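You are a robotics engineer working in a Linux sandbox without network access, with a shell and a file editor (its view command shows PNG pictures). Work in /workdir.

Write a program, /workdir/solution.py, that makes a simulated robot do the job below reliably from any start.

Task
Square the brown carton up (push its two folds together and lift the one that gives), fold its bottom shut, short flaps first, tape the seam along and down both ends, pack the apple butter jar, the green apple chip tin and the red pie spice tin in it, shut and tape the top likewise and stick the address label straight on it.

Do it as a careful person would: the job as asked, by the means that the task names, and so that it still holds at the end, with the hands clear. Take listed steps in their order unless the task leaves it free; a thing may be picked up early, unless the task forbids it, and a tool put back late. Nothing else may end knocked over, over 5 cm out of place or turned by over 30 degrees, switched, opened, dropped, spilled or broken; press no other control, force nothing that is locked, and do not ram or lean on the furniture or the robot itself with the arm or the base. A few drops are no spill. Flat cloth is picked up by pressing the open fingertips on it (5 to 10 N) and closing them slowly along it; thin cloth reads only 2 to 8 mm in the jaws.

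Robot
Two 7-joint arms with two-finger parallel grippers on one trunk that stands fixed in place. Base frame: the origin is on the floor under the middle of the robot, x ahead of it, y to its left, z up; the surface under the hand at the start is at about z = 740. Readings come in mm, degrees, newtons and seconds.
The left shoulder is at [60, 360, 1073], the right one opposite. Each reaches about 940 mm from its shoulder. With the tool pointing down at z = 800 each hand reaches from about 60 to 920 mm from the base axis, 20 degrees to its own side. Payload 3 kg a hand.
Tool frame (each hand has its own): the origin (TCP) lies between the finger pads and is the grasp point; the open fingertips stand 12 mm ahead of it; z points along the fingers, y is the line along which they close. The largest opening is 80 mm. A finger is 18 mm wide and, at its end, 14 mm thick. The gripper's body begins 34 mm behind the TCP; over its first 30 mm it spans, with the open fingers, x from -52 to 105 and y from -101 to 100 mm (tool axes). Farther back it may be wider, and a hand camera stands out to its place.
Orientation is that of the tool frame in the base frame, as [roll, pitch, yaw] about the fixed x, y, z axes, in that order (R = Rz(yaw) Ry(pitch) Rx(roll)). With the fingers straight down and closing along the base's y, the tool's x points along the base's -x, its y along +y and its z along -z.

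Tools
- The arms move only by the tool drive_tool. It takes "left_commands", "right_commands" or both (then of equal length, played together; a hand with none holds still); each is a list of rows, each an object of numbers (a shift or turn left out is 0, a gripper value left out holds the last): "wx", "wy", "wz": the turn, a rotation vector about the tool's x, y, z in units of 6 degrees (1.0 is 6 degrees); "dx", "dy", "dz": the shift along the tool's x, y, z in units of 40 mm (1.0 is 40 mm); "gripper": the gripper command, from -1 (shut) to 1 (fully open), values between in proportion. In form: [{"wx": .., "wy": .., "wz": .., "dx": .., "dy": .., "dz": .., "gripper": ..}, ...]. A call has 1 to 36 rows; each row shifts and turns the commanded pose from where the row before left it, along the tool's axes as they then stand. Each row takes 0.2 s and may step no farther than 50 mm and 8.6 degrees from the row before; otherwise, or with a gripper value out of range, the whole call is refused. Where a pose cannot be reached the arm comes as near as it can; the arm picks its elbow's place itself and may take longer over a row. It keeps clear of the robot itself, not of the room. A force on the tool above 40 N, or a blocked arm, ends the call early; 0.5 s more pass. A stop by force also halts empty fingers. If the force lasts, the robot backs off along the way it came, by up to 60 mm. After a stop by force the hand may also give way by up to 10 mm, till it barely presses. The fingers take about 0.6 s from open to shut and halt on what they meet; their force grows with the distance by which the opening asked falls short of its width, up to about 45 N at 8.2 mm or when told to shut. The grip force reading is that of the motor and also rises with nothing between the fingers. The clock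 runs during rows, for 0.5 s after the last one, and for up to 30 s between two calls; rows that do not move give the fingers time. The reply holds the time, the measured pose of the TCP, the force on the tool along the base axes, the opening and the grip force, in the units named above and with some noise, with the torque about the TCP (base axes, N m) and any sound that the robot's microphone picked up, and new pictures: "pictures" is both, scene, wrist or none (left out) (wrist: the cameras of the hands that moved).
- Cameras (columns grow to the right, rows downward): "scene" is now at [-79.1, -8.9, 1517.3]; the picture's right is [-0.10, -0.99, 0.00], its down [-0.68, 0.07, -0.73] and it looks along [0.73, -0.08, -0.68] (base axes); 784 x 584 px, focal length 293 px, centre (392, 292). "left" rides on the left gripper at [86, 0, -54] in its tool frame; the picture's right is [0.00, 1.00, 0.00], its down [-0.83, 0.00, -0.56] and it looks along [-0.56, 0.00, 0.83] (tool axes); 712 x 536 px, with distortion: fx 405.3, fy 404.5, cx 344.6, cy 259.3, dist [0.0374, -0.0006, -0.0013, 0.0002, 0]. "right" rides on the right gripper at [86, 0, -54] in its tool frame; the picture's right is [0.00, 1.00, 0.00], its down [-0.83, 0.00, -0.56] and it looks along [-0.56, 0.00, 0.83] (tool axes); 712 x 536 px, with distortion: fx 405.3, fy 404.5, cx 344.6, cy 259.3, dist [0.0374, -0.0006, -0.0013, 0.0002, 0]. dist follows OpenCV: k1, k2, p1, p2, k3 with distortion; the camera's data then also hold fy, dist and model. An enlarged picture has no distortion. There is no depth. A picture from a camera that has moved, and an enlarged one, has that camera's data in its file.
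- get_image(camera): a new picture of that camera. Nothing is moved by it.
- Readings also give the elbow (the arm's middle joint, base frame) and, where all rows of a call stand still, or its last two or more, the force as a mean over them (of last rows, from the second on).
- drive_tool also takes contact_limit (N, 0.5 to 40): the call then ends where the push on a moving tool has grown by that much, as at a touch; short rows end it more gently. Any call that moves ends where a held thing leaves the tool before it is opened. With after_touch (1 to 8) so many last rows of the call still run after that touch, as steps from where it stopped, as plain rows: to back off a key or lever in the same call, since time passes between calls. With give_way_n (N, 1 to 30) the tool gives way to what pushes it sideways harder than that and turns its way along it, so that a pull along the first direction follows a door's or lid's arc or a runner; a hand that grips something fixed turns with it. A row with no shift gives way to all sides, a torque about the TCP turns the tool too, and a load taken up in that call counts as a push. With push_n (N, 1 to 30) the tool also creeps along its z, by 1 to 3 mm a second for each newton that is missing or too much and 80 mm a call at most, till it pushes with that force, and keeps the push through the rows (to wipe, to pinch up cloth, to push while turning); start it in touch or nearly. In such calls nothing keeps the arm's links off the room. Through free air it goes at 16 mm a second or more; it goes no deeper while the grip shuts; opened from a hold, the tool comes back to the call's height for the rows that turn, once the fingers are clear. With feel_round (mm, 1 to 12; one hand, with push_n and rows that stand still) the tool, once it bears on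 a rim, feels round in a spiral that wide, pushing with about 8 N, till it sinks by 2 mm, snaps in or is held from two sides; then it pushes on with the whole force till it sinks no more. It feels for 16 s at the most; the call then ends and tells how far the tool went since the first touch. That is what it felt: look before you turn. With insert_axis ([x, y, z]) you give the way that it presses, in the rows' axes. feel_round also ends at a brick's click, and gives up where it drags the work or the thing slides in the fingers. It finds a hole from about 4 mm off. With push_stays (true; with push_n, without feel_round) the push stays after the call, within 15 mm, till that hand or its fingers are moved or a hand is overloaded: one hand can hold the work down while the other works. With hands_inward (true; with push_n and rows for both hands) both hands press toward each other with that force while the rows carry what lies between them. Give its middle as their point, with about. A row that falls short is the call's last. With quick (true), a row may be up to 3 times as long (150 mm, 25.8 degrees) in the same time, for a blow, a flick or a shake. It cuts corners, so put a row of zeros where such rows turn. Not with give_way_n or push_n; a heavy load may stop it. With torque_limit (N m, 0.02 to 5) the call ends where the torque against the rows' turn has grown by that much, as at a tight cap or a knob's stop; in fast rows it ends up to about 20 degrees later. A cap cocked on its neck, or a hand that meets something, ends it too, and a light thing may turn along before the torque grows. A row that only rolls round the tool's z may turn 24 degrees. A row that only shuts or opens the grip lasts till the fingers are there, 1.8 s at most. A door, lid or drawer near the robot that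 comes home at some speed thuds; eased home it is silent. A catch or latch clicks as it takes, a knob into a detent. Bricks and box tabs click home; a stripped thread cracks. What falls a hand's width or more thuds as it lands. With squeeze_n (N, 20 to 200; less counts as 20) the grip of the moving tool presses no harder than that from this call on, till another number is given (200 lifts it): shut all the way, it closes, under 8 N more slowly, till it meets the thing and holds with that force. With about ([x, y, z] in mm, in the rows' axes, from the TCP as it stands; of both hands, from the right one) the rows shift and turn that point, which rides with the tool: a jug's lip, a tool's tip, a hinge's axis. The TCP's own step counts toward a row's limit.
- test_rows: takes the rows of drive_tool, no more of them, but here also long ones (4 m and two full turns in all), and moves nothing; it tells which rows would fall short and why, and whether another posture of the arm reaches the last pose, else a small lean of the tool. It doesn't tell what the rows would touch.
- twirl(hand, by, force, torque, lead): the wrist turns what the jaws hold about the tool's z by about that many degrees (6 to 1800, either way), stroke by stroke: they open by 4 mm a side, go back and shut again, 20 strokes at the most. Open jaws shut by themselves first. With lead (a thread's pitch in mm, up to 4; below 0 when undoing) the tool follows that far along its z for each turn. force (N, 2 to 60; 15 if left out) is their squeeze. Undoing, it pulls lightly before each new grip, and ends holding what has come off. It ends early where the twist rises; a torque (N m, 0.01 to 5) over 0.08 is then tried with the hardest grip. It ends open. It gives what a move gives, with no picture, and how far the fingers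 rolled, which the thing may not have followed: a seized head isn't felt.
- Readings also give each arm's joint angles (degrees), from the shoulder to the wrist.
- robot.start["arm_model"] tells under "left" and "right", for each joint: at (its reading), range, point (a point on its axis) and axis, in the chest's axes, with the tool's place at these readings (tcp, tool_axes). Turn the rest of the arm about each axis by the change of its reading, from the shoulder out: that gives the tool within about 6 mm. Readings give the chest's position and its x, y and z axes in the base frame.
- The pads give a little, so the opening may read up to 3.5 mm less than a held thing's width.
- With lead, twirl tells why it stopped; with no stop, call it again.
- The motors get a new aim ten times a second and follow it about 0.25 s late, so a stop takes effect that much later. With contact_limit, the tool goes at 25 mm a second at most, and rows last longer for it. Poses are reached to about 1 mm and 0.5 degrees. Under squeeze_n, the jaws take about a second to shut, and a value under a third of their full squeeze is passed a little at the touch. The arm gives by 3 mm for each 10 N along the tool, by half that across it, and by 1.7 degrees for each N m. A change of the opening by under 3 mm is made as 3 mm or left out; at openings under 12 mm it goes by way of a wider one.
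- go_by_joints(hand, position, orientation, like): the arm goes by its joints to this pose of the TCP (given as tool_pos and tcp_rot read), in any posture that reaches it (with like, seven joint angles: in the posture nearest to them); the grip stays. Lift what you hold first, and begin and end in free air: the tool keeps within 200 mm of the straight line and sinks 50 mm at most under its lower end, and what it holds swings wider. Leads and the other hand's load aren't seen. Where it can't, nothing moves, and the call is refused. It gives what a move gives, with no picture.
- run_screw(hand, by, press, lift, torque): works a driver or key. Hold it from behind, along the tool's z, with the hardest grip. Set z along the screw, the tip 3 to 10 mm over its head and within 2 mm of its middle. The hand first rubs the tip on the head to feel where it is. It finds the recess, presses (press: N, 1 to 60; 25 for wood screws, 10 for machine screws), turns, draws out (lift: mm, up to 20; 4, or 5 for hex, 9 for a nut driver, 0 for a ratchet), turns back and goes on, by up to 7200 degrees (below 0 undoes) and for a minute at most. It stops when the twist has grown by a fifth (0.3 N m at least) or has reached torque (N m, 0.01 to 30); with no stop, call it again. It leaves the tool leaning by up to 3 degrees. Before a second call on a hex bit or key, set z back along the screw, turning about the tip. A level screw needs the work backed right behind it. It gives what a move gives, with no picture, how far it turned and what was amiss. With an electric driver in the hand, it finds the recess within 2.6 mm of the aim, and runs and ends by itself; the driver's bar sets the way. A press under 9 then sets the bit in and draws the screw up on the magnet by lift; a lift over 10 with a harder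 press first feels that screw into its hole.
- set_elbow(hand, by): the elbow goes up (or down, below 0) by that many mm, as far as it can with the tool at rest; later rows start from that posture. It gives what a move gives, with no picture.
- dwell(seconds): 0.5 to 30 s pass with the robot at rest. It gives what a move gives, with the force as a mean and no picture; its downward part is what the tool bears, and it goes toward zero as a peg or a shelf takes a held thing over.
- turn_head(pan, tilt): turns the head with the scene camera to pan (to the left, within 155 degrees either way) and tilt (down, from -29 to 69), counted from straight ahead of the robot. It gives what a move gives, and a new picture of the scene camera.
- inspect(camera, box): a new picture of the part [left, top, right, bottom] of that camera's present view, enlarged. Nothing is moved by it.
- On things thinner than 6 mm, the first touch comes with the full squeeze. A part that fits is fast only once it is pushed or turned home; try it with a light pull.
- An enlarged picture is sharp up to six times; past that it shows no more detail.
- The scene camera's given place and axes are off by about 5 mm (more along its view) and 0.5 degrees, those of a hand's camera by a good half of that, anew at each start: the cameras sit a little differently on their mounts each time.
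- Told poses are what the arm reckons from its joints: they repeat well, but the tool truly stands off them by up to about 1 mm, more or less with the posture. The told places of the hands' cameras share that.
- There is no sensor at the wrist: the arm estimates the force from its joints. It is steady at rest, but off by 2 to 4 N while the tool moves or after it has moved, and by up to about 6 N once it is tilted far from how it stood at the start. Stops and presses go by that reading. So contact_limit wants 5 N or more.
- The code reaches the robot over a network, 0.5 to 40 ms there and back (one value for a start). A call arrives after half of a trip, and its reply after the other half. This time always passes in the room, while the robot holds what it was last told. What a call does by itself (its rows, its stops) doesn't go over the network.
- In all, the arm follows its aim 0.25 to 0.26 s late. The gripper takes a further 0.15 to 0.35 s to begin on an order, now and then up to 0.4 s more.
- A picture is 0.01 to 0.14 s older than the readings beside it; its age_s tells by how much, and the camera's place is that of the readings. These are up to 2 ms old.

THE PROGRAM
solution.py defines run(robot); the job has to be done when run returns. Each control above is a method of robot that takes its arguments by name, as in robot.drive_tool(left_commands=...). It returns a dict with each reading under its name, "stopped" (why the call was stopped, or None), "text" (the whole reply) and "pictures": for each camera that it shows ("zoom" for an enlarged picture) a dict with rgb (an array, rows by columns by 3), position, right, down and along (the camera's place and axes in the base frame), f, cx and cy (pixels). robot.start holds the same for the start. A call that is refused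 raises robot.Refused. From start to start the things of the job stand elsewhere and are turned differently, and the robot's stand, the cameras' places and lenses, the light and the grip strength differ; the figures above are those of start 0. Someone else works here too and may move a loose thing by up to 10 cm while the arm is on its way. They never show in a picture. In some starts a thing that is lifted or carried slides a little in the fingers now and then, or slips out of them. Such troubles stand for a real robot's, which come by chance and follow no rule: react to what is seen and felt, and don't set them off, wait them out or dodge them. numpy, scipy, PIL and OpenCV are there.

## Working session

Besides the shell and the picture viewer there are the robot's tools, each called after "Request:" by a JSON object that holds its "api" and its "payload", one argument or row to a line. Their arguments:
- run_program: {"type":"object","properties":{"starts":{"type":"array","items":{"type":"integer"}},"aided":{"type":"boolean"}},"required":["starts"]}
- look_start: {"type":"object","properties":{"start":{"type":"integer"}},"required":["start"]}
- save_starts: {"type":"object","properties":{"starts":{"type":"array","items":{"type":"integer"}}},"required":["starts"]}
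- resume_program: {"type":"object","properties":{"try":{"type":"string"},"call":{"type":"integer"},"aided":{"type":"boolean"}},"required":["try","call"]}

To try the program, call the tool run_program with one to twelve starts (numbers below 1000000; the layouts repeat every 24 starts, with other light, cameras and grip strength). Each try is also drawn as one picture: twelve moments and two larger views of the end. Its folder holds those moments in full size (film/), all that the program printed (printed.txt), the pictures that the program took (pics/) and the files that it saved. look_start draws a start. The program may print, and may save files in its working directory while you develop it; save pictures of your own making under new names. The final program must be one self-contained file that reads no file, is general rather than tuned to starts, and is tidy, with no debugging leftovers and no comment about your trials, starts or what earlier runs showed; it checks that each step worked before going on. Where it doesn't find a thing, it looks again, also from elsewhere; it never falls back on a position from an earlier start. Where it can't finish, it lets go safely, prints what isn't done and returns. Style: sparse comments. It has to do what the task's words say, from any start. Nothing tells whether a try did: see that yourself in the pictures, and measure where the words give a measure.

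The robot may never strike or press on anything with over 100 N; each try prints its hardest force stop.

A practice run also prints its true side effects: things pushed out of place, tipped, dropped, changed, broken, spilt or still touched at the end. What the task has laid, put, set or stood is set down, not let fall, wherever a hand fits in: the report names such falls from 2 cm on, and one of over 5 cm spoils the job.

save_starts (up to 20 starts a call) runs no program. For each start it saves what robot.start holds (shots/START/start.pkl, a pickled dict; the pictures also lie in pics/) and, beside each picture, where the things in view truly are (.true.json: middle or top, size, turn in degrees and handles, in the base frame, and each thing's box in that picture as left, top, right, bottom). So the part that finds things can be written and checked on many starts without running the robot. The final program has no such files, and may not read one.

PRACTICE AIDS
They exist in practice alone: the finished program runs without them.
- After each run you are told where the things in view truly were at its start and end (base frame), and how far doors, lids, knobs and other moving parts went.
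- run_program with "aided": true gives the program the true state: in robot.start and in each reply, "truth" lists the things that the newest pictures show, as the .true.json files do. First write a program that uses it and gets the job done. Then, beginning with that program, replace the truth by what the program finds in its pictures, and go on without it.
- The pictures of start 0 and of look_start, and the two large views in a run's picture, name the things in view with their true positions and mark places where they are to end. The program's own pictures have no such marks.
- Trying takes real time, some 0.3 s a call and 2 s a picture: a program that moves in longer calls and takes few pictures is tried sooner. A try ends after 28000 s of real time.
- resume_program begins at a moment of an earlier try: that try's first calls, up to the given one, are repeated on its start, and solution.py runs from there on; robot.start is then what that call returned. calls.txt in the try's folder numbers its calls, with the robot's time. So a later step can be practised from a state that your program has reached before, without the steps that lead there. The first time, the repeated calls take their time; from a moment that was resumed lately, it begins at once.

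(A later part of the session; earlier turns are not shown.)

```bash
cd /workdir && cat src/i_tape.py
```

```text
# ---------------------------------------------------------------- taping

# The hand in the gun's frame. So tilted, the camera's housing backs the handle against the roll's weight.
GUN_GRIP = pose((-36, -18.4, -6), aim(V(sin(13.5), 0, -cos(13.5)), -X))
GUN_SLIDING_GRIP = pose((-45, -18.4, 13), aim(-Z, -X))


def locate_gun(job):
    job.gun = gun_at_hand(job)
    T = gun_frame(job.gun) @ GUN_GRIP
    job.arms.go('right', shifted(T, 120 * Z - 29 * heading(job.gun[2])), jaws=50, wait=2)
    place = best_fit(gun_red_parts, [job.gun], job.eyes.look('right'), 'red', 0.6, reaches=(10, 5, 3, 2))
    if place is None:
        raise Trouble('the tape gun is not where it was')
    job.gun = place


def holds_gun(arms):
    return 16 < arms.opening('right') < 28


def grip_gun(job, grip):
    arms, T = job.arms, gun_frame(job.gun) @ grip
    arms.go('right', pose(level(T[:3, 3], TABLE + 75), T[:3, :3]), jaws=46, step=25)
    if arms.go('right', T, step=10, wait=1, contact_limit=12):
        raise Trouble('the fingers struck the tape gun')
    arms.grip('right', 0)
    if not holds_gun(arms):
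        raise Trouble('the fingers missed the tape gun')
    return T


def slide_gun(job, to):
    arms, T = job.arms, grip_gun(job, GUN_SLIDING_GRIP)
    U = gun_frame(to) @ GUN_SLIDING_GRIP
    arms.go('right', [shifted(T, 1.5 * Z), shifted(U, 1.5 * Z), U], step=12, wait=1)
    arms.grip('right', 50, wait=1)
    arms.go('right', shifted(U, 45 * Z), step=20)
    job.gun = to


def room_for_gun(job, near):
    """The nearest place for the gun where the hand that holds it keeps clear of the label feeder."""
    for shift in range(0, 90, 5):
        place = near - shift * Y
        if clear_of(feeder(job.label) + label_sheet(job.label), carry(gun_frame(place) @ GUN_GRIP, HAND_POINTS)) > 14:
            break
    return place


def take_gun(job):
    """Lifts the gun from wherever it lies; job.gun is then where it is to be put down."""
    locate_gun(job)
    if job.gun_home is None:
        job.gun_home = job.gun
    place = room_for_gun(job, job.gun)
    if apart(place, job.gun) > 7:
        slide_gun(job, place)
        locate_gun(job)
    T = grip_gun(job, GUN_GRIP)
    job.arms.go('right', shifted(T, 120 * Z), step=15, wait=2)
    if not holds_gun(job.arms):
        raise Trouble('the tape gun slipped out of the fingers')
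    job.gun = room_for_gun(job, job.gun_home)


def gun_way(job):
    """From over the gun's place to beside the carton. It turns nose down near the robot, where the arm has room."""
    T = gun_frame(job.gun) @ GUN_GRIP
    turning = pose((min(T[0, 3], 630), -400, 985), T[:3, :3])
    return [shifted(T, 120 * Z), turning, shifted(roller_at(job, 20, job.rim() + 70, 0), -200 * Y)]


def put_gun_down(job):
    arms, T, way = job.arms, gun_frame(job.gun) @ GUN_GRIP, gun_way(job)
    arms.go('right', way[::-1] if arms.aimed['right'][2, 2] > -0.7 else way[0], step=25, turn=6)
    arms.go('right', shifted(T, 0.5 * Z), step=5, wait=2, contact_limit=9)
    arms.grip('right', 46, wait=1)
    arms.go('right', shifted(T, 110 * Z), step=25)


def return_gun(job):
    locate_gun(job)
    if apart(job.gun, job.gun_home) > 100 or abs(wrap(job.gun[2] - job.gun_home[2])) > 20:
        take_gun(job)
        put_gun_down(job)
        locate_gun(job)
    if apart(job.gun, job.gun_home) > 15:
        slide_gun(job, job.gun_home)
        job.gun = job.eyes.search('tape gun', find_gun, 'right')
    job.arms.home()
    if apart(job.gun, job.gun_home) > 25:
        raise Trouble('the tape gun is not back in its place')


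def roller_at(job, along, z, lean):
    """The hand's pose for the gun with its roller there on the seam, its handle leaning away from the robot."""
    ahead = heading(job.box[2])
    nose, roll_side = -cos(lean) * Z - sin(lean) * ahead, cos(lean) * ahead - sin(lean) * Z
    R = np.column_stack([nose, roll_side, np.cross(nose, roll_side)])
    return pose(job.on_box(along, 0, z) - R @ ROLLER, R) @ GUN_GRIP


def hold_flaps(job):
    """Presses the long flaps down near the robot, and tells whether the fingers have met them."""
    def hold(dz):
        return pose(job.on_box(-75, 0, job.rim() + 2 + TIP + dz), down(job.box[2] + 180))

    arms = job.arms
    arms.go('left', [hold(110), hold(60)], jaws=70, step=30, wait=1)
    idle = arms.force('left')[2]
    arms.go('left', hold(8), step=8)
    arms.go('left', hold(-7), step=4, wait=2)
    return arms.force('left')[2] - idle > 6


def hold_from_the_side(job):
    """Once tape holds the far half of the seam, the left hand makes way for the gun."""
    arms, top = job.arms, job.rim() + 1.75
    ahead, left = heading(job.box[2]), heading(job.box[2] + 90)

    def side(dz):
        return touching(aim(-left - Z, left), job.on_box(10, 56, top + dz), Z)

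    T = arms.aimed['left']
    arms.go('left', shifted(T, 25 * Z), step=8)
    arms.go('left', [shifted(T, 40 * Z + 60 * left - 20 * ahead), shifted(T, 60 * Z + 160 * left - 20 * ahead),
                     shifted(side(60), 110 * left), side(25)], jaws=60)
    arms.go('left', side(-10), step=8, wait=2)


def run_tape(job):
    """Up the far wall, along the seam and down the near wall, where a tilt of the gun cuts the tape.

    The roller is felt onto each face and lifted round the corners, on which it would jam.
    """
    arms, top, ahead = job.arms, job.rim() + 1.75, heading(job.box[2])
    wall, shut = HALF_LENGTH + CARD / 2 + ROLLER_RADIUS, arms.opening('right')

    def at(along, dz, lean, sag=0):
        T = roller_at(job, along, top + dz, lean)
        return turned(T, T[:3, 3], np.cross(Z, ahead), -sag)

    def pried():
        """The angle by which the gun has turned between the jaws, going by their opening."""
        return (arms.opening('right') - shut) / 0.26

    def bear(way, normal, push, give):
        """How far into the face the roller is aimed to push so hard, with give mm for a newton.

        It pushes harder while no tape is heard to rip off the roll. Where the push pries the jaws open
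        first, it also tells how much more would be needed.
        """
        idle, width, depth = arms.force('right') @ normal, arms.opening('right'), push * give * 0.7
        rips = arms.heard['rip']
        for _ in range(6):
            arms.go('right', way(depth), step=4, wait=2)
            missing = (push + 4 * (arms.heard['rip'] == rips) - (arms.force('right') @ normal - idle)) * give
            if missing < 1.5 * give:
                return depth + min(missing, 0), 0
            if arms.opening('right') > width + 0.35:
                return depth, 5
            depth += min(missing, 4)
        raise Trouble('the roller does not bear on the carton')

    def roll(*way):
        if arms.go('right', way, step=5, wait=1, contact_limit=15):
            raise Trouble('the tape gun caught on the carton')

    arms.go('right', gun_way(job), step=25, turn=6)
    for harder in (0, 3, 6):
        arms.go('right', at(140, 45, -4), step=25, turn=6)
        arms.go('right', at(wall + 14, -47, -4), step=20, wait=2)
        depth, more = bear(lambda d: at(wall - d, -47, -4), ahead, 6.5, 1.1)
        snaps, far = arms.heard['snap'], wall - depth - more - harder
        roll(at(far, -10, -4), at(far, -2, -4), at(far + 4, 20, -4))
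        arms.go('right', at(94, 20, 5), step=6, turn=4, wait=2)
        high = ROLLER_RADIUS - bear(lambda d: at(94, ROLLER_RADIUS - d, 5), Z, 8, 0.5)[0]
        if arms.heard['snap'] == snaps:
            break
        arms.go('right', at(94, 45, 5), step=10)
    roll(at(20, high, 15))
    hold_from_the_side(job)
    roll(at(-40, high - 1, 8), at(-98, high - 1.5, 5))
    # The flatter the gun lies, the less the wall's push pries a weak grip open.
    flat = np.interp(arms.squeeze('right'), (20, 30), (-76, -64))
    arms.go('right', [at(-108, high + 6, 0), at(-wall - 4, high, -30), at(-wall - 7, -9, flat)], step=12, turn=5, wait=2)
    sag = pried()
    depth, more = bear(lambda d: at(d - wall, -9, flat, sag), -ahead, 6.5, 0.7)
    roll(at(depth + more / 2 - wall, -50, flat, sag))
    for depth, lean in ((50, -52), (50, -42), (50, -38), (50, -35), (48, -31)):
        arms.go('right', at(2 - wall, -depth, lean, pried()), turn=3, wait=1)
        if 'snap' in arms.last['text']:
            break
    arms.go('right', shifted(arms.aimed['right'], -28 * ahead), step=15)
    job.tape_run = True


def leave_seam(job):
    """The gun comes off the carton before the hand that steadies it."""
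    arms, top = job.arms, job.rim() + 1.75
    roller = carry(arms.aimed['right'] @ inverse(GUN_GRIP), ROLLER)
    over_carton = roller[1] > job.box[1] - 100
    if over_carton:
        arms.go('right', shifted(arms.aimed['right'], max(0, top + 45 - roller[2]) * Z), step=15)
    T = arms.aimed['left']
    arms.go('left', [shifted(T, 70 * Z), shifted(T, 100 * Z + 80 * heading(job.box[2] + 90)), HOME['left']], step=30)
    if over_carton:
        arms.go('right', roller_at(job, -60, top + 80, 0), step=25, turn=6)


def taped(job, view, stations, least):
    """Whether at nearly all the stations (along, z) the carton's middle differs in colour from its sides."""
    def colours(across):
        points = np.array([[job.on_box(along, b, z) for b in across] for along, z in stations])
        return np.log(np.median(sample(view.rgb, view.project(points)), axis=1) + 10)

    sides = (colours(range(-55, -36, 2)) + colours(range(37, 56, 2))) / 2
    return (np.linalg.norm(colours(range(-12, 13, 2)) - sides, axis=1) > least).mean() > 0.9


def fully_taped(job):
    def end_taped(view, along):
        return taped(job, view, [(along, top - depth) for depth in range(12, 36, 2)], 0.25)

    views = locate_standing(job, SHUT, SPRUNG, close=True)
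    top, wall = job.rim() + 1.75, HALF_LENGTH + CARD / 2
    seam_taped = any(taped(job, view, [(along, top) for along in range(-90, 91, 6)], 0.08) for view in views)
    if not (job.flaps[[LEFT, RIGHT]].min() > 70 and seam_taped and end_taped(views[0], -wall)):
        return False
    aside = pose(job.on_box(40, 120, top + 120), down(job.box[2] + 100))
    job.arms.go('left', aside, jaws=80)
    view = job.eyes.look_over('left', job.on_box(wall, 0, 0), top - TABLE + 110, 75, job.box[2] + 15)
    job.arms.go('left', aside)
    return end_taped(view, wall)


def tape_seam(job):
    if not (job.tape_run and fully_taped(job)):
        locate_standing(job, SPRUNG, SHUT, close=True)
        job.attempt(take_gun)
        try:
            if not hold_flaps(job):
                raise Trouble('the fingers have not come down on the flaps')
            run_tape(job)
        finally:
            leave_seam(job)
            if holds_gun(job.arms):
                put_gun_down(job)
        if not fully_taped(job):
            job.tape_run = False
            raise Trouble('the tape does not run along the seam and down both ends')
    job.tape_run = False
```

```bash
cd /workdir && cat dev/x40.py dev/x41.py; cat t30.py; cat dev/s_120.json | head -c 1500; ls runs | tail -30
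```

```text
def drop_gun(job, t):
    arms = job.arms
    locate_standing(job, job.flaps, SPRUNG, close=True)
    job.attempt(take_gun)
    way = gun_way(job) + [roller_at(job, 140, job.rim() + 47, -4)]
    k = min(int(t), 2)
    try:
        arms.go('right', way[:k + 1] + [between(way[k], way[k + 1], t - k)], step=25, turn=6)
        arms.grip('right', 60, wait=5)
    except Trouble as e:
        print('slip', e)
    arms.sync(); arms.home()
def drops(job, ts):
    for t in ts:
        drop_gun(job, t)
        try:
            job.attempt(locate_gun, 2); print('drop', t, 'recovered', job.gun - job.gun_home)
            job.attempt(return_gun)
        except Trouble as e:
            print('drop', t, 'LOST', e); return
_sfg = sight_fallen_gun
def sight_fallen_gun(job):
    p = _sfg(job); print('  sighted', p, 'box', job.box); return p
def exp(job): drops(job, (2.0, 1.7, 2.3))
_fetch = fetch_gun
def fetch_gun(job, hold, approach, way, landing):
    arms, opening = job.arms, min(hold.width + 36, 80)
    snap = lambda: job.eyes.zoom_at(arms.pose('right')[:3, 3], 250, 350)
    arms.go('right', approach[:-1], jaws=opening)
    if arms.go('right', approach[-1], step=10, wait=1, contact_limit=9): raise Trouble('the fingers struck the tape gun')
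    if abs(arms.grip('right', 0) - hold.width) > 8: raise Trouble('the fingers missed the tape gun')
    snap()
    arms.go('right', way[:1], step=20, turn=6); snap()
    arms.go('right', way[1:], step=20, turn=6); snap()
    arms.go('right', landing[:3], step=12, turn=5, wait=1); snap()
    arms.go('right', landing[3:5], step=12, turn=5, wait=1); snap()
    arms.go('right', landing[5:], step=12, turn=5, wait=1); snap()
    arms.grip('right', opening)
    arms.go('right', shifted(landing[-1], -60 * landing[-1][:3, 2]), step=8); snap()
def exp(job):
    job.arms.sync(); job.arms.home()
    job.attempt(locate_gun, 2); print('recovered', job.gun, job.gun - job.gun_home if job.gun_home is not None else '')
    job.attempt(return_gun) if job.gun_home is not None else None
from t28 import vw, table_of, CASES
from lib import *
class E: pass
def job_for(run, box, label, home, bottom_up, flaps):
    job=FakeJob(box,bottom_up); job.eyes=E(); job.eyes.table=table_of(run); job.flaps=flaps; job.goods={}; job.label=V(*label); job.gun_home=job.gun=V(*home); return job
def from_state(run, st, box, bottom_up=True, flaps=SPRUNG):
    d=state(st); return job_for(run, box, d['label'], d['gun'], bottom_up, flaps)
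J={'103_start192':lambda r: from_state(r,'102_start120',(610,9,1),False,SHUT),
   '103_start199':lambda r: from_state(r,'102_start127',(615,29,0)),
   '102_start123':lambda r: from_state(r,r,state(r,'stand')['box']),
   '102_start120':lambda r: from_state(r,r,(605,17,4)),
   '101_start186':lambda r: from_state(r,'099_start186',state('099_start186','fold1')['box']),
   '100_start186':lambda r: from_state(r,'099_start186',state('099_start186','fold1')['box'])}
if __name__=='__main__':
  for run,ns in CASES:
    vs=[vw(run,n) for n in ns]; t=time.time(); p=find_fallen_gun(vs,table_of(run),np.vstack(J[run](run).standing_carton())); job=J[run](run); print(run,p,'%.1f s'%(time.time()-t),'home',job.gun_home, 'label',job.label)
    if p is None: continue
    t=time.time()
    try:
        h,a,w,l=plan_fetching(job,p,job.gun_home); print('   hold',h.width,'pick',a[-1][:3,3],a[-1][:3,2]*10,a[-1][:3,0]*10,'z',w[0][2,3],'land',l[0][:3,3],l[-1][:3,3],l[-1][:3,0]*10,'%.1f s'%(time.time()-t))
    except Trouble as e: print('   ',e,'%.1f s'%(time.time()-t))
{"lenses": {"scene": [[180.38214111328125, 172.75503540039062, 163.44528198242188], [1.9885777543277627, 2.5478101919771214, -5.20613945956777, 0.2581121828332059, 0.31653195277136476, 0.08892185982258091]], "left": [[165.92031860351562, 162.40802001953125, 161.13209533691406], [1.3683433851266558, 1.818851839552396, -0.7405227706481383, -0.22048189136246837, -0.24393156755854295, -0.21117952392950853]], "right": [[175.7768096923828, 177.68341064453125, 178.85543823242188], [-0.9128398856437764, -0.3103003034050227, -0.8284244804528464, -0.4645780520695801, 0.2613344012545159, 0.279534534956956]]}, "table": [508.0, 496.0, null], "goods": {"apple butter jar": [757.3590283083382, 373.7829198915899], "green apple chip tin": [557.0954203829223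, 374.08460423148955], "red pie spice tin": [659.0939281090164, 372.25811748815863]}, "site": [[610.0, 10.0, 1.0], [610.0, 40.0, -90.0], 375.0], "call": 107, "stage": "stand", "bottom_up": true, "flaps": [2.0, 0.0, -4.0, 0.0], "packed": {}, "box": [605.1970890552947, 10.383228931366999, 0.646583991005853], "gun": [733.027739998946, -524.9143282724918, -6.943865566470055], "label": [626.4094226212522, -369.64040846777317, 19.04865170266538], "gun_home": [733.027739998946, -524.9143282724918, -6.943865566470055]}099_start186
099_start188
100_start186
101_start186
102_start120
102_start122
102_start123
102_start124
102_start125
102_start127
102_start128
102_start129
102_start130
102_start131
102_start133
102_start135
103_start190
103_start191
103_start192
103_start193
103_start194
103_start195
103_start196
103_start197
103_start198
103_start199
103_start200
103_start201
104_start123
105_start120
```

```bash
cd /workdir && cat src/c_eyes.py src/e_sight.py
```

```text
# ---------------------------------------------------------------- pictures

class Lens:
    """What is learnt about a camera: the table's colour in it and the error of its told place."""

    def __init__(self, mm, degrees):
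        self.grey = V(150, 150, 150)
        self.error = np.zeros(6)
        self.doubt = V(mm, mm, mm, degrees, degrees, degrees)


class View:
    def __init__(self, picture, lens):
        self.lens, self.f, self.centre = lens, picture['f'], V(picture['cx'], picture['cy'])
        rgb = np.ascontiguousarray(picture['rgb'], np.uint8)
        if picture.get('dist') is not None:
            def matrix(fy):
                return np.array([[self.f, 0, picture['cx']], [0, fy, picture['cy']], [0, 0, 1]], float)
            rgb = cv2.undistort(rgb, matrix(picture['fy']), V(*picture['dist']), None, matrix(self.f))
        self.rgb = cv2.GaussianBlur(rgb.astype(np.float32), (0, 0), 0.7)
        self.size = V(rgb.shape[1], rgb.shape[0])
        axes = np.column_stack([picture['right'], picture['down'], picture['along']])
        self.told = pose(picture['position'], Rotation.from_matrix(axes).as_matrix())

    def frame(self):
        error = self.lens.error
        return self.told @ pose(error[:3], Rotation.from_rotvec(error[3:], degrees=True).as_matrix())

    def project(self, points):
        p = carry(inverse(self.frame()), points)
        return self.centre + self.f * p[..., :2] / np.maximum(p[..., 2:], 1)

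    def shows(self, uv, border=0):
        return ((uv >= border) & (uv <= self.size - 1 - border)).all(-1)

    def pixels_per_mm(self, point):
        return self.f / np.linalg.norm(point - self.told[:3, 3])

    def tone(self, colour):
        """How much each pixel is of that colour, from 0 to 1."""
        r, g, b = np.moveaxis(self.rgb / self.lens.grey.astype(np.float32), -1, 0)
        total = r + g + b + 0.4

        def ramp(value, low, high):
            return np.clip((value - low) / (high - low), 0, 1)

        warm = (r - b) / total
        if colour == 'warm':
            return ramp(warm, 0.06, 0.14)
        if colour == 'card':
            return ramp(warm, 0.04, 0.15) * ramp((g - b) / total, 0.01, 0.05)
        # A lid's sheen adds white, which lowers its colour's share of the total but hardly its amount.
        if colour == 'gold':
            yellow = np.minimum(r, g) - b
            return np.maximum(ramp(yellow / total, 0.13, 0.21), ramp(yellow, 0.32, 0.44)) * ramp(g / (r + 0.01), 0.66, 0.74)
        if colour == 'green':
            return ramp((g - np.maximum(r, b)) / np.minimum(total, 2), 0.03, 0.15)
        if colour == 'red':
            return np.maximum(ramp((r - 1.6 * np.maximum(g, b)) / total, 0.03, 0.2), ramp(r - g - abs(g - b), 0.25, 0.5))
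        if colour == 'white':
            return ramp(np.minimum(r, np.minimum(g, b)), 0.3, 1.8)
        if colour == 'paper':
            return ramp(warm, 0.02, 0.04) * ramp(warm, 0.13, 0.11) * ramp(g, 0.85, 1.0)
        if colour == 'dark':
            return ramp(g, 0.6, 0.5) * ramp(warm, 0.015, -0.015)
        return ramp(abs(warm), 0.06, 0.04) * ramp(g, 0.72, 0.8)

    def learn_grey(self, points):
        """Takes the commonest colour at these points for the table's."""
        uv = self.project(points)
        colours = sample(self.rgb, uv[self.shows(uv, 4)][None])[0] + 1
        casts = colours / colours.sum(1, keepdims=True)
        plain = np.linalg.norm(casts - 1 / 3, axis=1) < 0.07
        near = np.linalg.norm(casts - np.median(casts[plain], axis=0), axis=1) < 0.015
        self.lens.grey = np.median(colours[near], axis=0)


def sample(image, uv):
    uv = uv.astype(np.float32)
    return cv2.remap(image, uv[..., 0], uv[..., 1], cv2.INTER_LINEAR, borderValue=0)


class Plan:
    """A level grid of points, for seeing a picture from straight above."""

    def __init__(self, xs, ys, z, cell=2):
        self.xs, self.ys, self.cell = np.arange(*xs, cell), np.arange(*ys, cell), cell
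        self.points = block(self.xs, self.ys, (z,)).reshape(len(self.xs), len(self.ys), 3)

    def tone(self, view, colour):
        return sample(view.tone(colour), view.project(self.points))

    def blobs(self, mask, least, opening=6, closing=0):
        """The points of each patch of at least that area, largest first."""
        mask = mask.astype(np.uint8)
        for operation, mm in ((cv2.MORPH_CLOSE, closing), (cv2.MORPH_OPEN, opening)):
            mask = cv2.morphologyEx(mask, operation, np.ones((int(mm / self.cell) | 1,) * 2, np.uint8))
        _, labels, stats, _ = cv2.connectedComponentsWithStats(mask, connectivity=4)
        areas = stats[1:, cv2.CC_STAT_AREA] * self.cell ** 2
        return [self.points[labels == i + 1][:, :2] for i in np.argsort(-areas) if areas[i] >= least]


def rectangle(points):
    """Middle, azimuth of the long side, length and width of the least rectangle round the points."""
    middle, (a, b), azimuth = cv2.minAreaRect(points.astype(np.float32))
    return V(*middle), azimuth + (90 if b > a else 0), max(a, b), min(a, b)


def silhouette(view, solids):
    cover = np.zeros(view.rgb.shape[:2], np.uint8)
    for solid in solids:
        hull = cv2.convexHull(np.clip(view.project(solid), -2e3, 4e3).astype(np.float32))
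        cv2.fillConvexPoly(cover, np.round(hull * 16).astype(np.int32), 1, shift=4)
    return cover


class Outline:
    """Points on the outline of convex solids, each matched to the picture's nearest falling edge.

    The last `veils` solids are of another colour and only hide the rest.
    """

    def __init__(self, view, tone, solids, reach, veils=0):
        self.view, corners = view, np.vstack(solids)
        self.scale = view.pixels_per_mm(corners.mean(0))
        uv = view.project(corners)
        spacing = max(3, np.ptp(uv, axis=0).sum() / 150)
        rows, first = [], 0
        for solid in solids[:len(solids) - veils]:
            hull = first + cv2.convexHull(uv[first:first + len(solid)].astype(np.float32), returnPoints=False)[:, 0]
            for i, j in zip(hull, np.roll(hull, -1)):
                n = min(200, int(np.linalg.norm(uv[j] - uv[i]) / spacing + 0.7))
                rows += [(i, j, (k + 0.5) / n) for k in range(n)]
            first += len(solid)
        rows = np.array(rows).reshape(-1, 3)
        self.i, self.j, self.t = rows[:, 0].astype(int), rows[:, 1].astype(int), rows[:, 2:]
        self.normal = unit(uv[self.j] - uv[self.i])[:, ::-1] * V(1, -1)
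        here = self.points(corners)
        beyond = here[:, None] + V(2, 2 + 4 * self.scale)[:, None] * self.normal[:, None]
        keep = view.shows(here, 8) & ~sample(silhouette(view, solids), beyond).any(1)
        self.count = max(keep.sum(), 1)
        offsets = np.arange(-reach * self.scale - 2, reach * self.scale + 2.1, 0.5)
        profile = sample(tone, here[:, None] + offsets[:, None] * self.normal[:, None])
        fall, offsets = np.maximum(profile[:, :-6] - profile[:, 6:], 0), offsets[3:-3]
        peak = (fall * (1 - 0.4 * abs(offsets) / offsets[-1])).argmax(1)
        strength = fall[np.arange(len(fall)), peak]
        weight = np.maximum(fall - strength[:, None] / 2, 0) * (abs(offsets - offsets[peak, None]) < 3.1) + 1e-9
        self.edge = here + ((weight @ offsets) / weight.sum(1))[:, None] * self.normal
        self.keep = keep & (strength > 0.25 * np.ptp(np.percentile(profile, (5, 95))) + 0.04) & view.shows(self.edge, 6)

    def points(self, corners):
        return self.view.project(corners[self.i] * (1 - self.t) + corners[self.j] * self.t)

    def misfit(self, corners):
        return ((self.points(corners) - self.edge) * self.normal).sum(1)[self.keep] / self.scale


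def fit(shape, start, views, colour, reaches=(14, 6, 3, 2), lenses=(), doubt=30, slack=1.2, veils=0):
    """Fits the parameters of shape, and the errors of the given lenses, to its outline in the views.

    Returns the parameters and the share of the outline that matches within slack mm, in the worst view.
    """
    n, tones = len(start), [view.tone(colour) for view in views]
    prior = np.concatenate([start, np.zeros(6 * len(lenses))])
    doubts = np.concatenate([np.broadcast_to(doubt, n)] + [lens.doubt for lens in lenses])
    p = np.concatenate([start] + [lens.error for lens in lenses])

    def corners(q):
        for k, lens in enumerate(lenses):
            lens.error = q[n + 6 * k:n + 6 * k + 6]
        return np.vstack(shape(q[:n]))

    def misfit(q):
        points = corners(q)
        return np.concatenate([outline.misfit(points) for outline in outlines])

    for reach in reaches:
        outlines = [Outline(view, tone, shape(p[:n]), reach, veils) for view, tone in zip(views, tones)]
        r = misfit(p)
        J = np.column_stack([(misfit(p + 0.05 * axis) - r) / 0.05 for axis in np.eye(len(p))])
        step = np.zeros(len(p))
        for width in np.geomspace(reach, reach / 4, 5):
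            weighted = J.T * (0.4 / (1 + ((r + J @ step) / width) ** 2))
            step = np.linalg.solve(weighted @ J + np.diag(doubts ** -2.0), -weighted @ r - (p - prior) / doubts ** 2)
        p = p + step
        points = corners(p)
    return p[:n], min((abs(o.misfit(points)) < slack + 0.7 / o.scale).sum() / o.count for o in outlines)


def best_fit(shape, starts, view, colour, least, **options):
    fits = [fit(shape, start, [view], colour, **options) for start in starts]
    place, share = max(fits, key=lambda f: f[1], default=(None, 0))
    return place if share >= least else None


def share_of(view, colour, points):
    return float(sample(view.tone(colour), view.project(points)[None]).mean())


# ---------------------------------------------------------------- finding things

Table = namedtuple('Table', 'front left leaflet')


def find_table(view):
    view.learn_grey(Plan((560, 800), (-560, 480), TABLE, 8).points.reshape(-1, 3))
    plan = Plan((200, 1150), (-700, 900), TABLE, 4)
    bare = plan.tone(view, 'table') > 0.5
    under = (bare[:, abs(plan.ys) < 400].mean(1) < 0.06) & (plan.xs < 640)
    front = plan.xs[under].max(initial=plan.xs[0]) + 8
    strip = bare[(plan.xs > max(front + 10, 400)) & (plan.xs < 740)].mean(0) > 0.3
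    off = np.convolve(strip, np.ones(20), 'full')[19:] == 0
    left = plan.ys[np.argmax(off & (plan.ys > 350))] - 4
    behind = (plan.points[..., 0] > front + 250) & (plan.points[..., 0] < front + 620) & (abs(plan.points[..., 1]) < 450)
    sheets = plan.blobs((plan.tone(view, 'paper') > 0.5) & behind, 8000, 20, 12)
    leaflet = cv2.convexHull(sheets[0].astype(np.float32))[:, 0] if sheets else None
    return Table(front, left, leaflet)


def table_plan(table, z):
    return Plan((table.front - 70, table.front + 600), (table.left - 1320, table.left + 10), z)


def find_flat_carton(view, table):
    """The slots between the upper layer's flaps lie nearer to the left fold, which tells the ends apart."""
    def slots(place):
        across = [*range(-110, -60, 3), *range(60, 110, 3)]
        points = carry(standing(place, TABLE + 12), block(range(-44, -15), across, (0,))).reshape(29, -1, 3)
        shades = sample(view.rgb[..., 0], view.project(points)).mean(1)
        return 1 - shades.min() / (np.median(shades) + 1)

    plan = table_plan(table, TABLE + 9)
    card = (plan.tone(view, 'card') > 0.5) & (plan.points[..., 0] > table.front - 15)
    for blob in plan.blobs(card, 45000, 30, 10)[:2]:
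        middle, azimuth, _, _ = rectangle(blob)
        starts = [V(*middle, wrap(azimuth + turn)) for turn in (0, 90, 180, 270)]
        fits = [fit(flat_carton, start, [view], 'card', (25, 14, 6, 3, 2)) for start in starts]
        place, share = max(fits, key=lambda f: min(f[1], 0.5) + slots(f[0]))
        if share > 0.4 and slots(place) > 0.07:
            return place
    return None


def find_good(view, table, good, gun):
    """Its place (x, y) if it stands, or (x, y, azimuth) if it has fallen over."""
    def patches(z, least, opening):
        plan = table_plan(table, TABLE + z)
        middles = [blob.mean(0) for blob in plan.blobs(plan.tone(view, good.colour) > 0.5, least, opening)]
        return [p for p in middles if apart(p, gun) > 170][:5]

    def band(T, z, colour):
        facing = azimuth_of(carry(inverse(T), view.told[:3, 3]))
        return share_of(view, colour, carry(T, [good.radius * heading(facing + a) + z * Z for a in range(-40, 41, 10)]))

    def banded(place):
        T, depth = fallen_frame(good, place), good.lid_height - 4.5
        lid_first = band(T, good.height - depth, good.colour) > band(T, depth, good.colour) + 0.3
        return lid_first and band(T, 8, good.body_colour) > band(T, 24, good.body_colour) + 0.2

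    upright = best_fit(partial(lid, good), patches(good.height - 8, 900, 14), view, good.colour, 0.6, slack=1.8)
    if upright is not None and band(pose(level(upright)), 8, good.body_colour) > 0.3:
        return upright
    starts = [V(*p + 20 * heading(a)[:2], a) for p in patches(good.radius + 10, 200, 6)[:3] for a in range(0, 360, 30)]
    fits = [fit(partial(fallen_good, good), start, [view], good.body_colour, (20, 12, 6, 3, 2)) for start in starts]
    place, share = max((f for f in fits if banded(f[0])), key=lambda f: f[1], default=(None, 0))
    return place if share > (0.5 if upright is None else 0.7) else upright


def find_gun(view, table):
    plan = table_plan(table, TABLE + 50)
    blobs = plan.blobs(plan.tone(view, 'red') > 0.5, 1500, 8)[:6]
    starts = []
    for hub in blobs:
        for handle in blobs:
            way = hub.mean(0) - handle.mean(0)
            if 100 < np.linalg.norm(way) < 165 and rectangle(handle)[2] > 100:
                azimuth = azimuth_of(way) + wrap(rectangle(handle)[1] - azimuth_of(way), 180)
                starts.append(V(*(hub.mean(0) - (rot(Z, azimuth) @ HUB)[:2]), azimuth))
    return best_fit(gun_red_parts, starts, view, 'red', 0.6)


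def find_label(view, table):
    """The label's middle and the azimuth from its free end to the end that lies on the feeder."""
    def on_feeder(place):
        return view.tone('dark')[silhouette(view, feeder(place)) > silhouette(view, label_sheet(place))].mean()

    plan = table_plan(table, LABEL_Z)
    dark, white = plan.tone(view, 'dark') > 0.5, plan.tone(view, 'white')
    for blob in plan.blobs(dark & (plan.points[..., 0] > table.front + 5), 3000, 8, 6)[:4]:
        hull = cv2.convexHull(blob.astype(np.float32))
        if cv2.contourArea(hull) > 35000:
            continue
        near = np.linalg.norm(plan.points[..., :2] - hull[:, 0].mean(0), axis=-1) < 130
        for sheet in plan.blobs(near & (white > 0.85 * np.percentile(white[near], 95)), 4000, 10, 14)[:1]:
            middle, azimuth, _, _ = rectangle(sheet)
            place = best_fit(label_sheet, [V(*middle, azimuth)], view, 'white', 0.6, reaches=(5, 3, 2))
            if place is not None:
                return max((V(*place[:2], wrap(place[2] + turn)) for turn in (0, 180)), key=on_feeder)
    return None


# ---------------------------------------------------------------- looking

def camera_over(point, height, back, azimuth=180):
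    """A hand pose whose camera is that far above the table and looks at the point from that azimuth."""
    return pose(level(point, TABLE + height - 54) + (back - 86) * heading(azimuth), down(azimuth))


class Eyes:
    def __init__(self, arms):
        self.arms = arms
        self.lenses = {'scene': Lens(6, 0.6), 'left': Lens(3, 0.35), 'right': Lens(3, 0.35)}
        self.wide = self.table = None

    def look(self, camera):
        return View(self.arms.robot.get_image(camera=camera)['pictures'][camera], self.lenses[camera])

    def zoom(self, points):
        """An enlarged picture from the head that takes in these points."""
        uv = self.wide.project(points)
        size = self.wide.size
        half = size * np.clip((np.ptp(uv, axis=0) / size).max(), 1 / 6, 1) / 2
        middle = np.clip((uv.min(0) + uv.max(0)) / 2, half, size - half)
        reply = self.arms.robot.inspect(camera='scene', box=[*(middle - half).tolist(), *(middle + half).tolist()])
        return View(reply['pictures']['zoom'], self.lenses['scene'])

    def zoom_at(self, point, radius, height=0):
        return self.zoom(level(point) + block((-radius, radius), (-radius, radius), (0, height)))

    def zoom_across(self, right, left):
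        return self.zoom(block((self.table.front - 20, self.table.front + 560), (right, left), (TABLE,)))

    def look_over(self, hand, point, height, back, azimuth=180):
        self.arms.go(hand, camera_over(point, height, back, azimuth), jaws=80, wait=2)
        return self.look(hand)

    def survey(self):
        """Finds the table and the flat carton, and uses the carton to true up all three cameras."""
        for pan, tilt in ((0, 45), (0, 52), (8, 40)):
            reply = self.arms.call('turn_head', pan=pan, tilt=tilt)
            self.wide = View(reply['pictures']['scene'], self.lenses['scene'])
            self.table = find_table(self.wide)
            place = find_flat_carton(self.wide, self.table)
            if place is not None:
                break
        else:
            raise Trouble('the flat carton is not to be seen')
        views = [self.zoom_at(place, 210)]
        around = Plan((self.table.front + 10, place[0] + 200), (place[1] - 350, place[1] + 350), TABLE, 8).points
        for hand, side in (('left', 105), ('right', 255)):
            views += [self.look_over(hand, place, 360, 200, azimuth) for azimuth in (180, side)]
            views[-2].learn_grey(around.reshape(-1, 3))
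            self.arms.home(hand)
        lenses = list(self.lenses.values())
        place, share = fit(flat_carton, place, views, 'card', (28, 14, 6, 3, 3, 3), lenses, slack=3)
        if share < 0.7:
            for lens in lenses:
                lens.error = np.zeros(6)
            raise Trouble('the cameras do not agree on where the carton lies')
        self.table = find_table(self.wide)
        return place

    def search(self, name, finder, hand):
        """Looks for a thing with the head, and then from above with that hand."""
        table, side = self.table, 1 if hand == 'left' else -1
        self.arms.home()
        halves = [(-150, table.left), (table.left - 1300, 0)][::side]
        for half in halves:
            place = finder(self.zoom_across(*half), table)
            if place is not None:
                return place
        for y in (500, 250, 0):
            place = finder(self.look_over(hand, (min(table.front + 230, 760), side * y), 380, 230), table)
            if place is not None:
                self.arms.home(hand)
                return place
        raise Trouble(f'the {name} is not to be seen')
```

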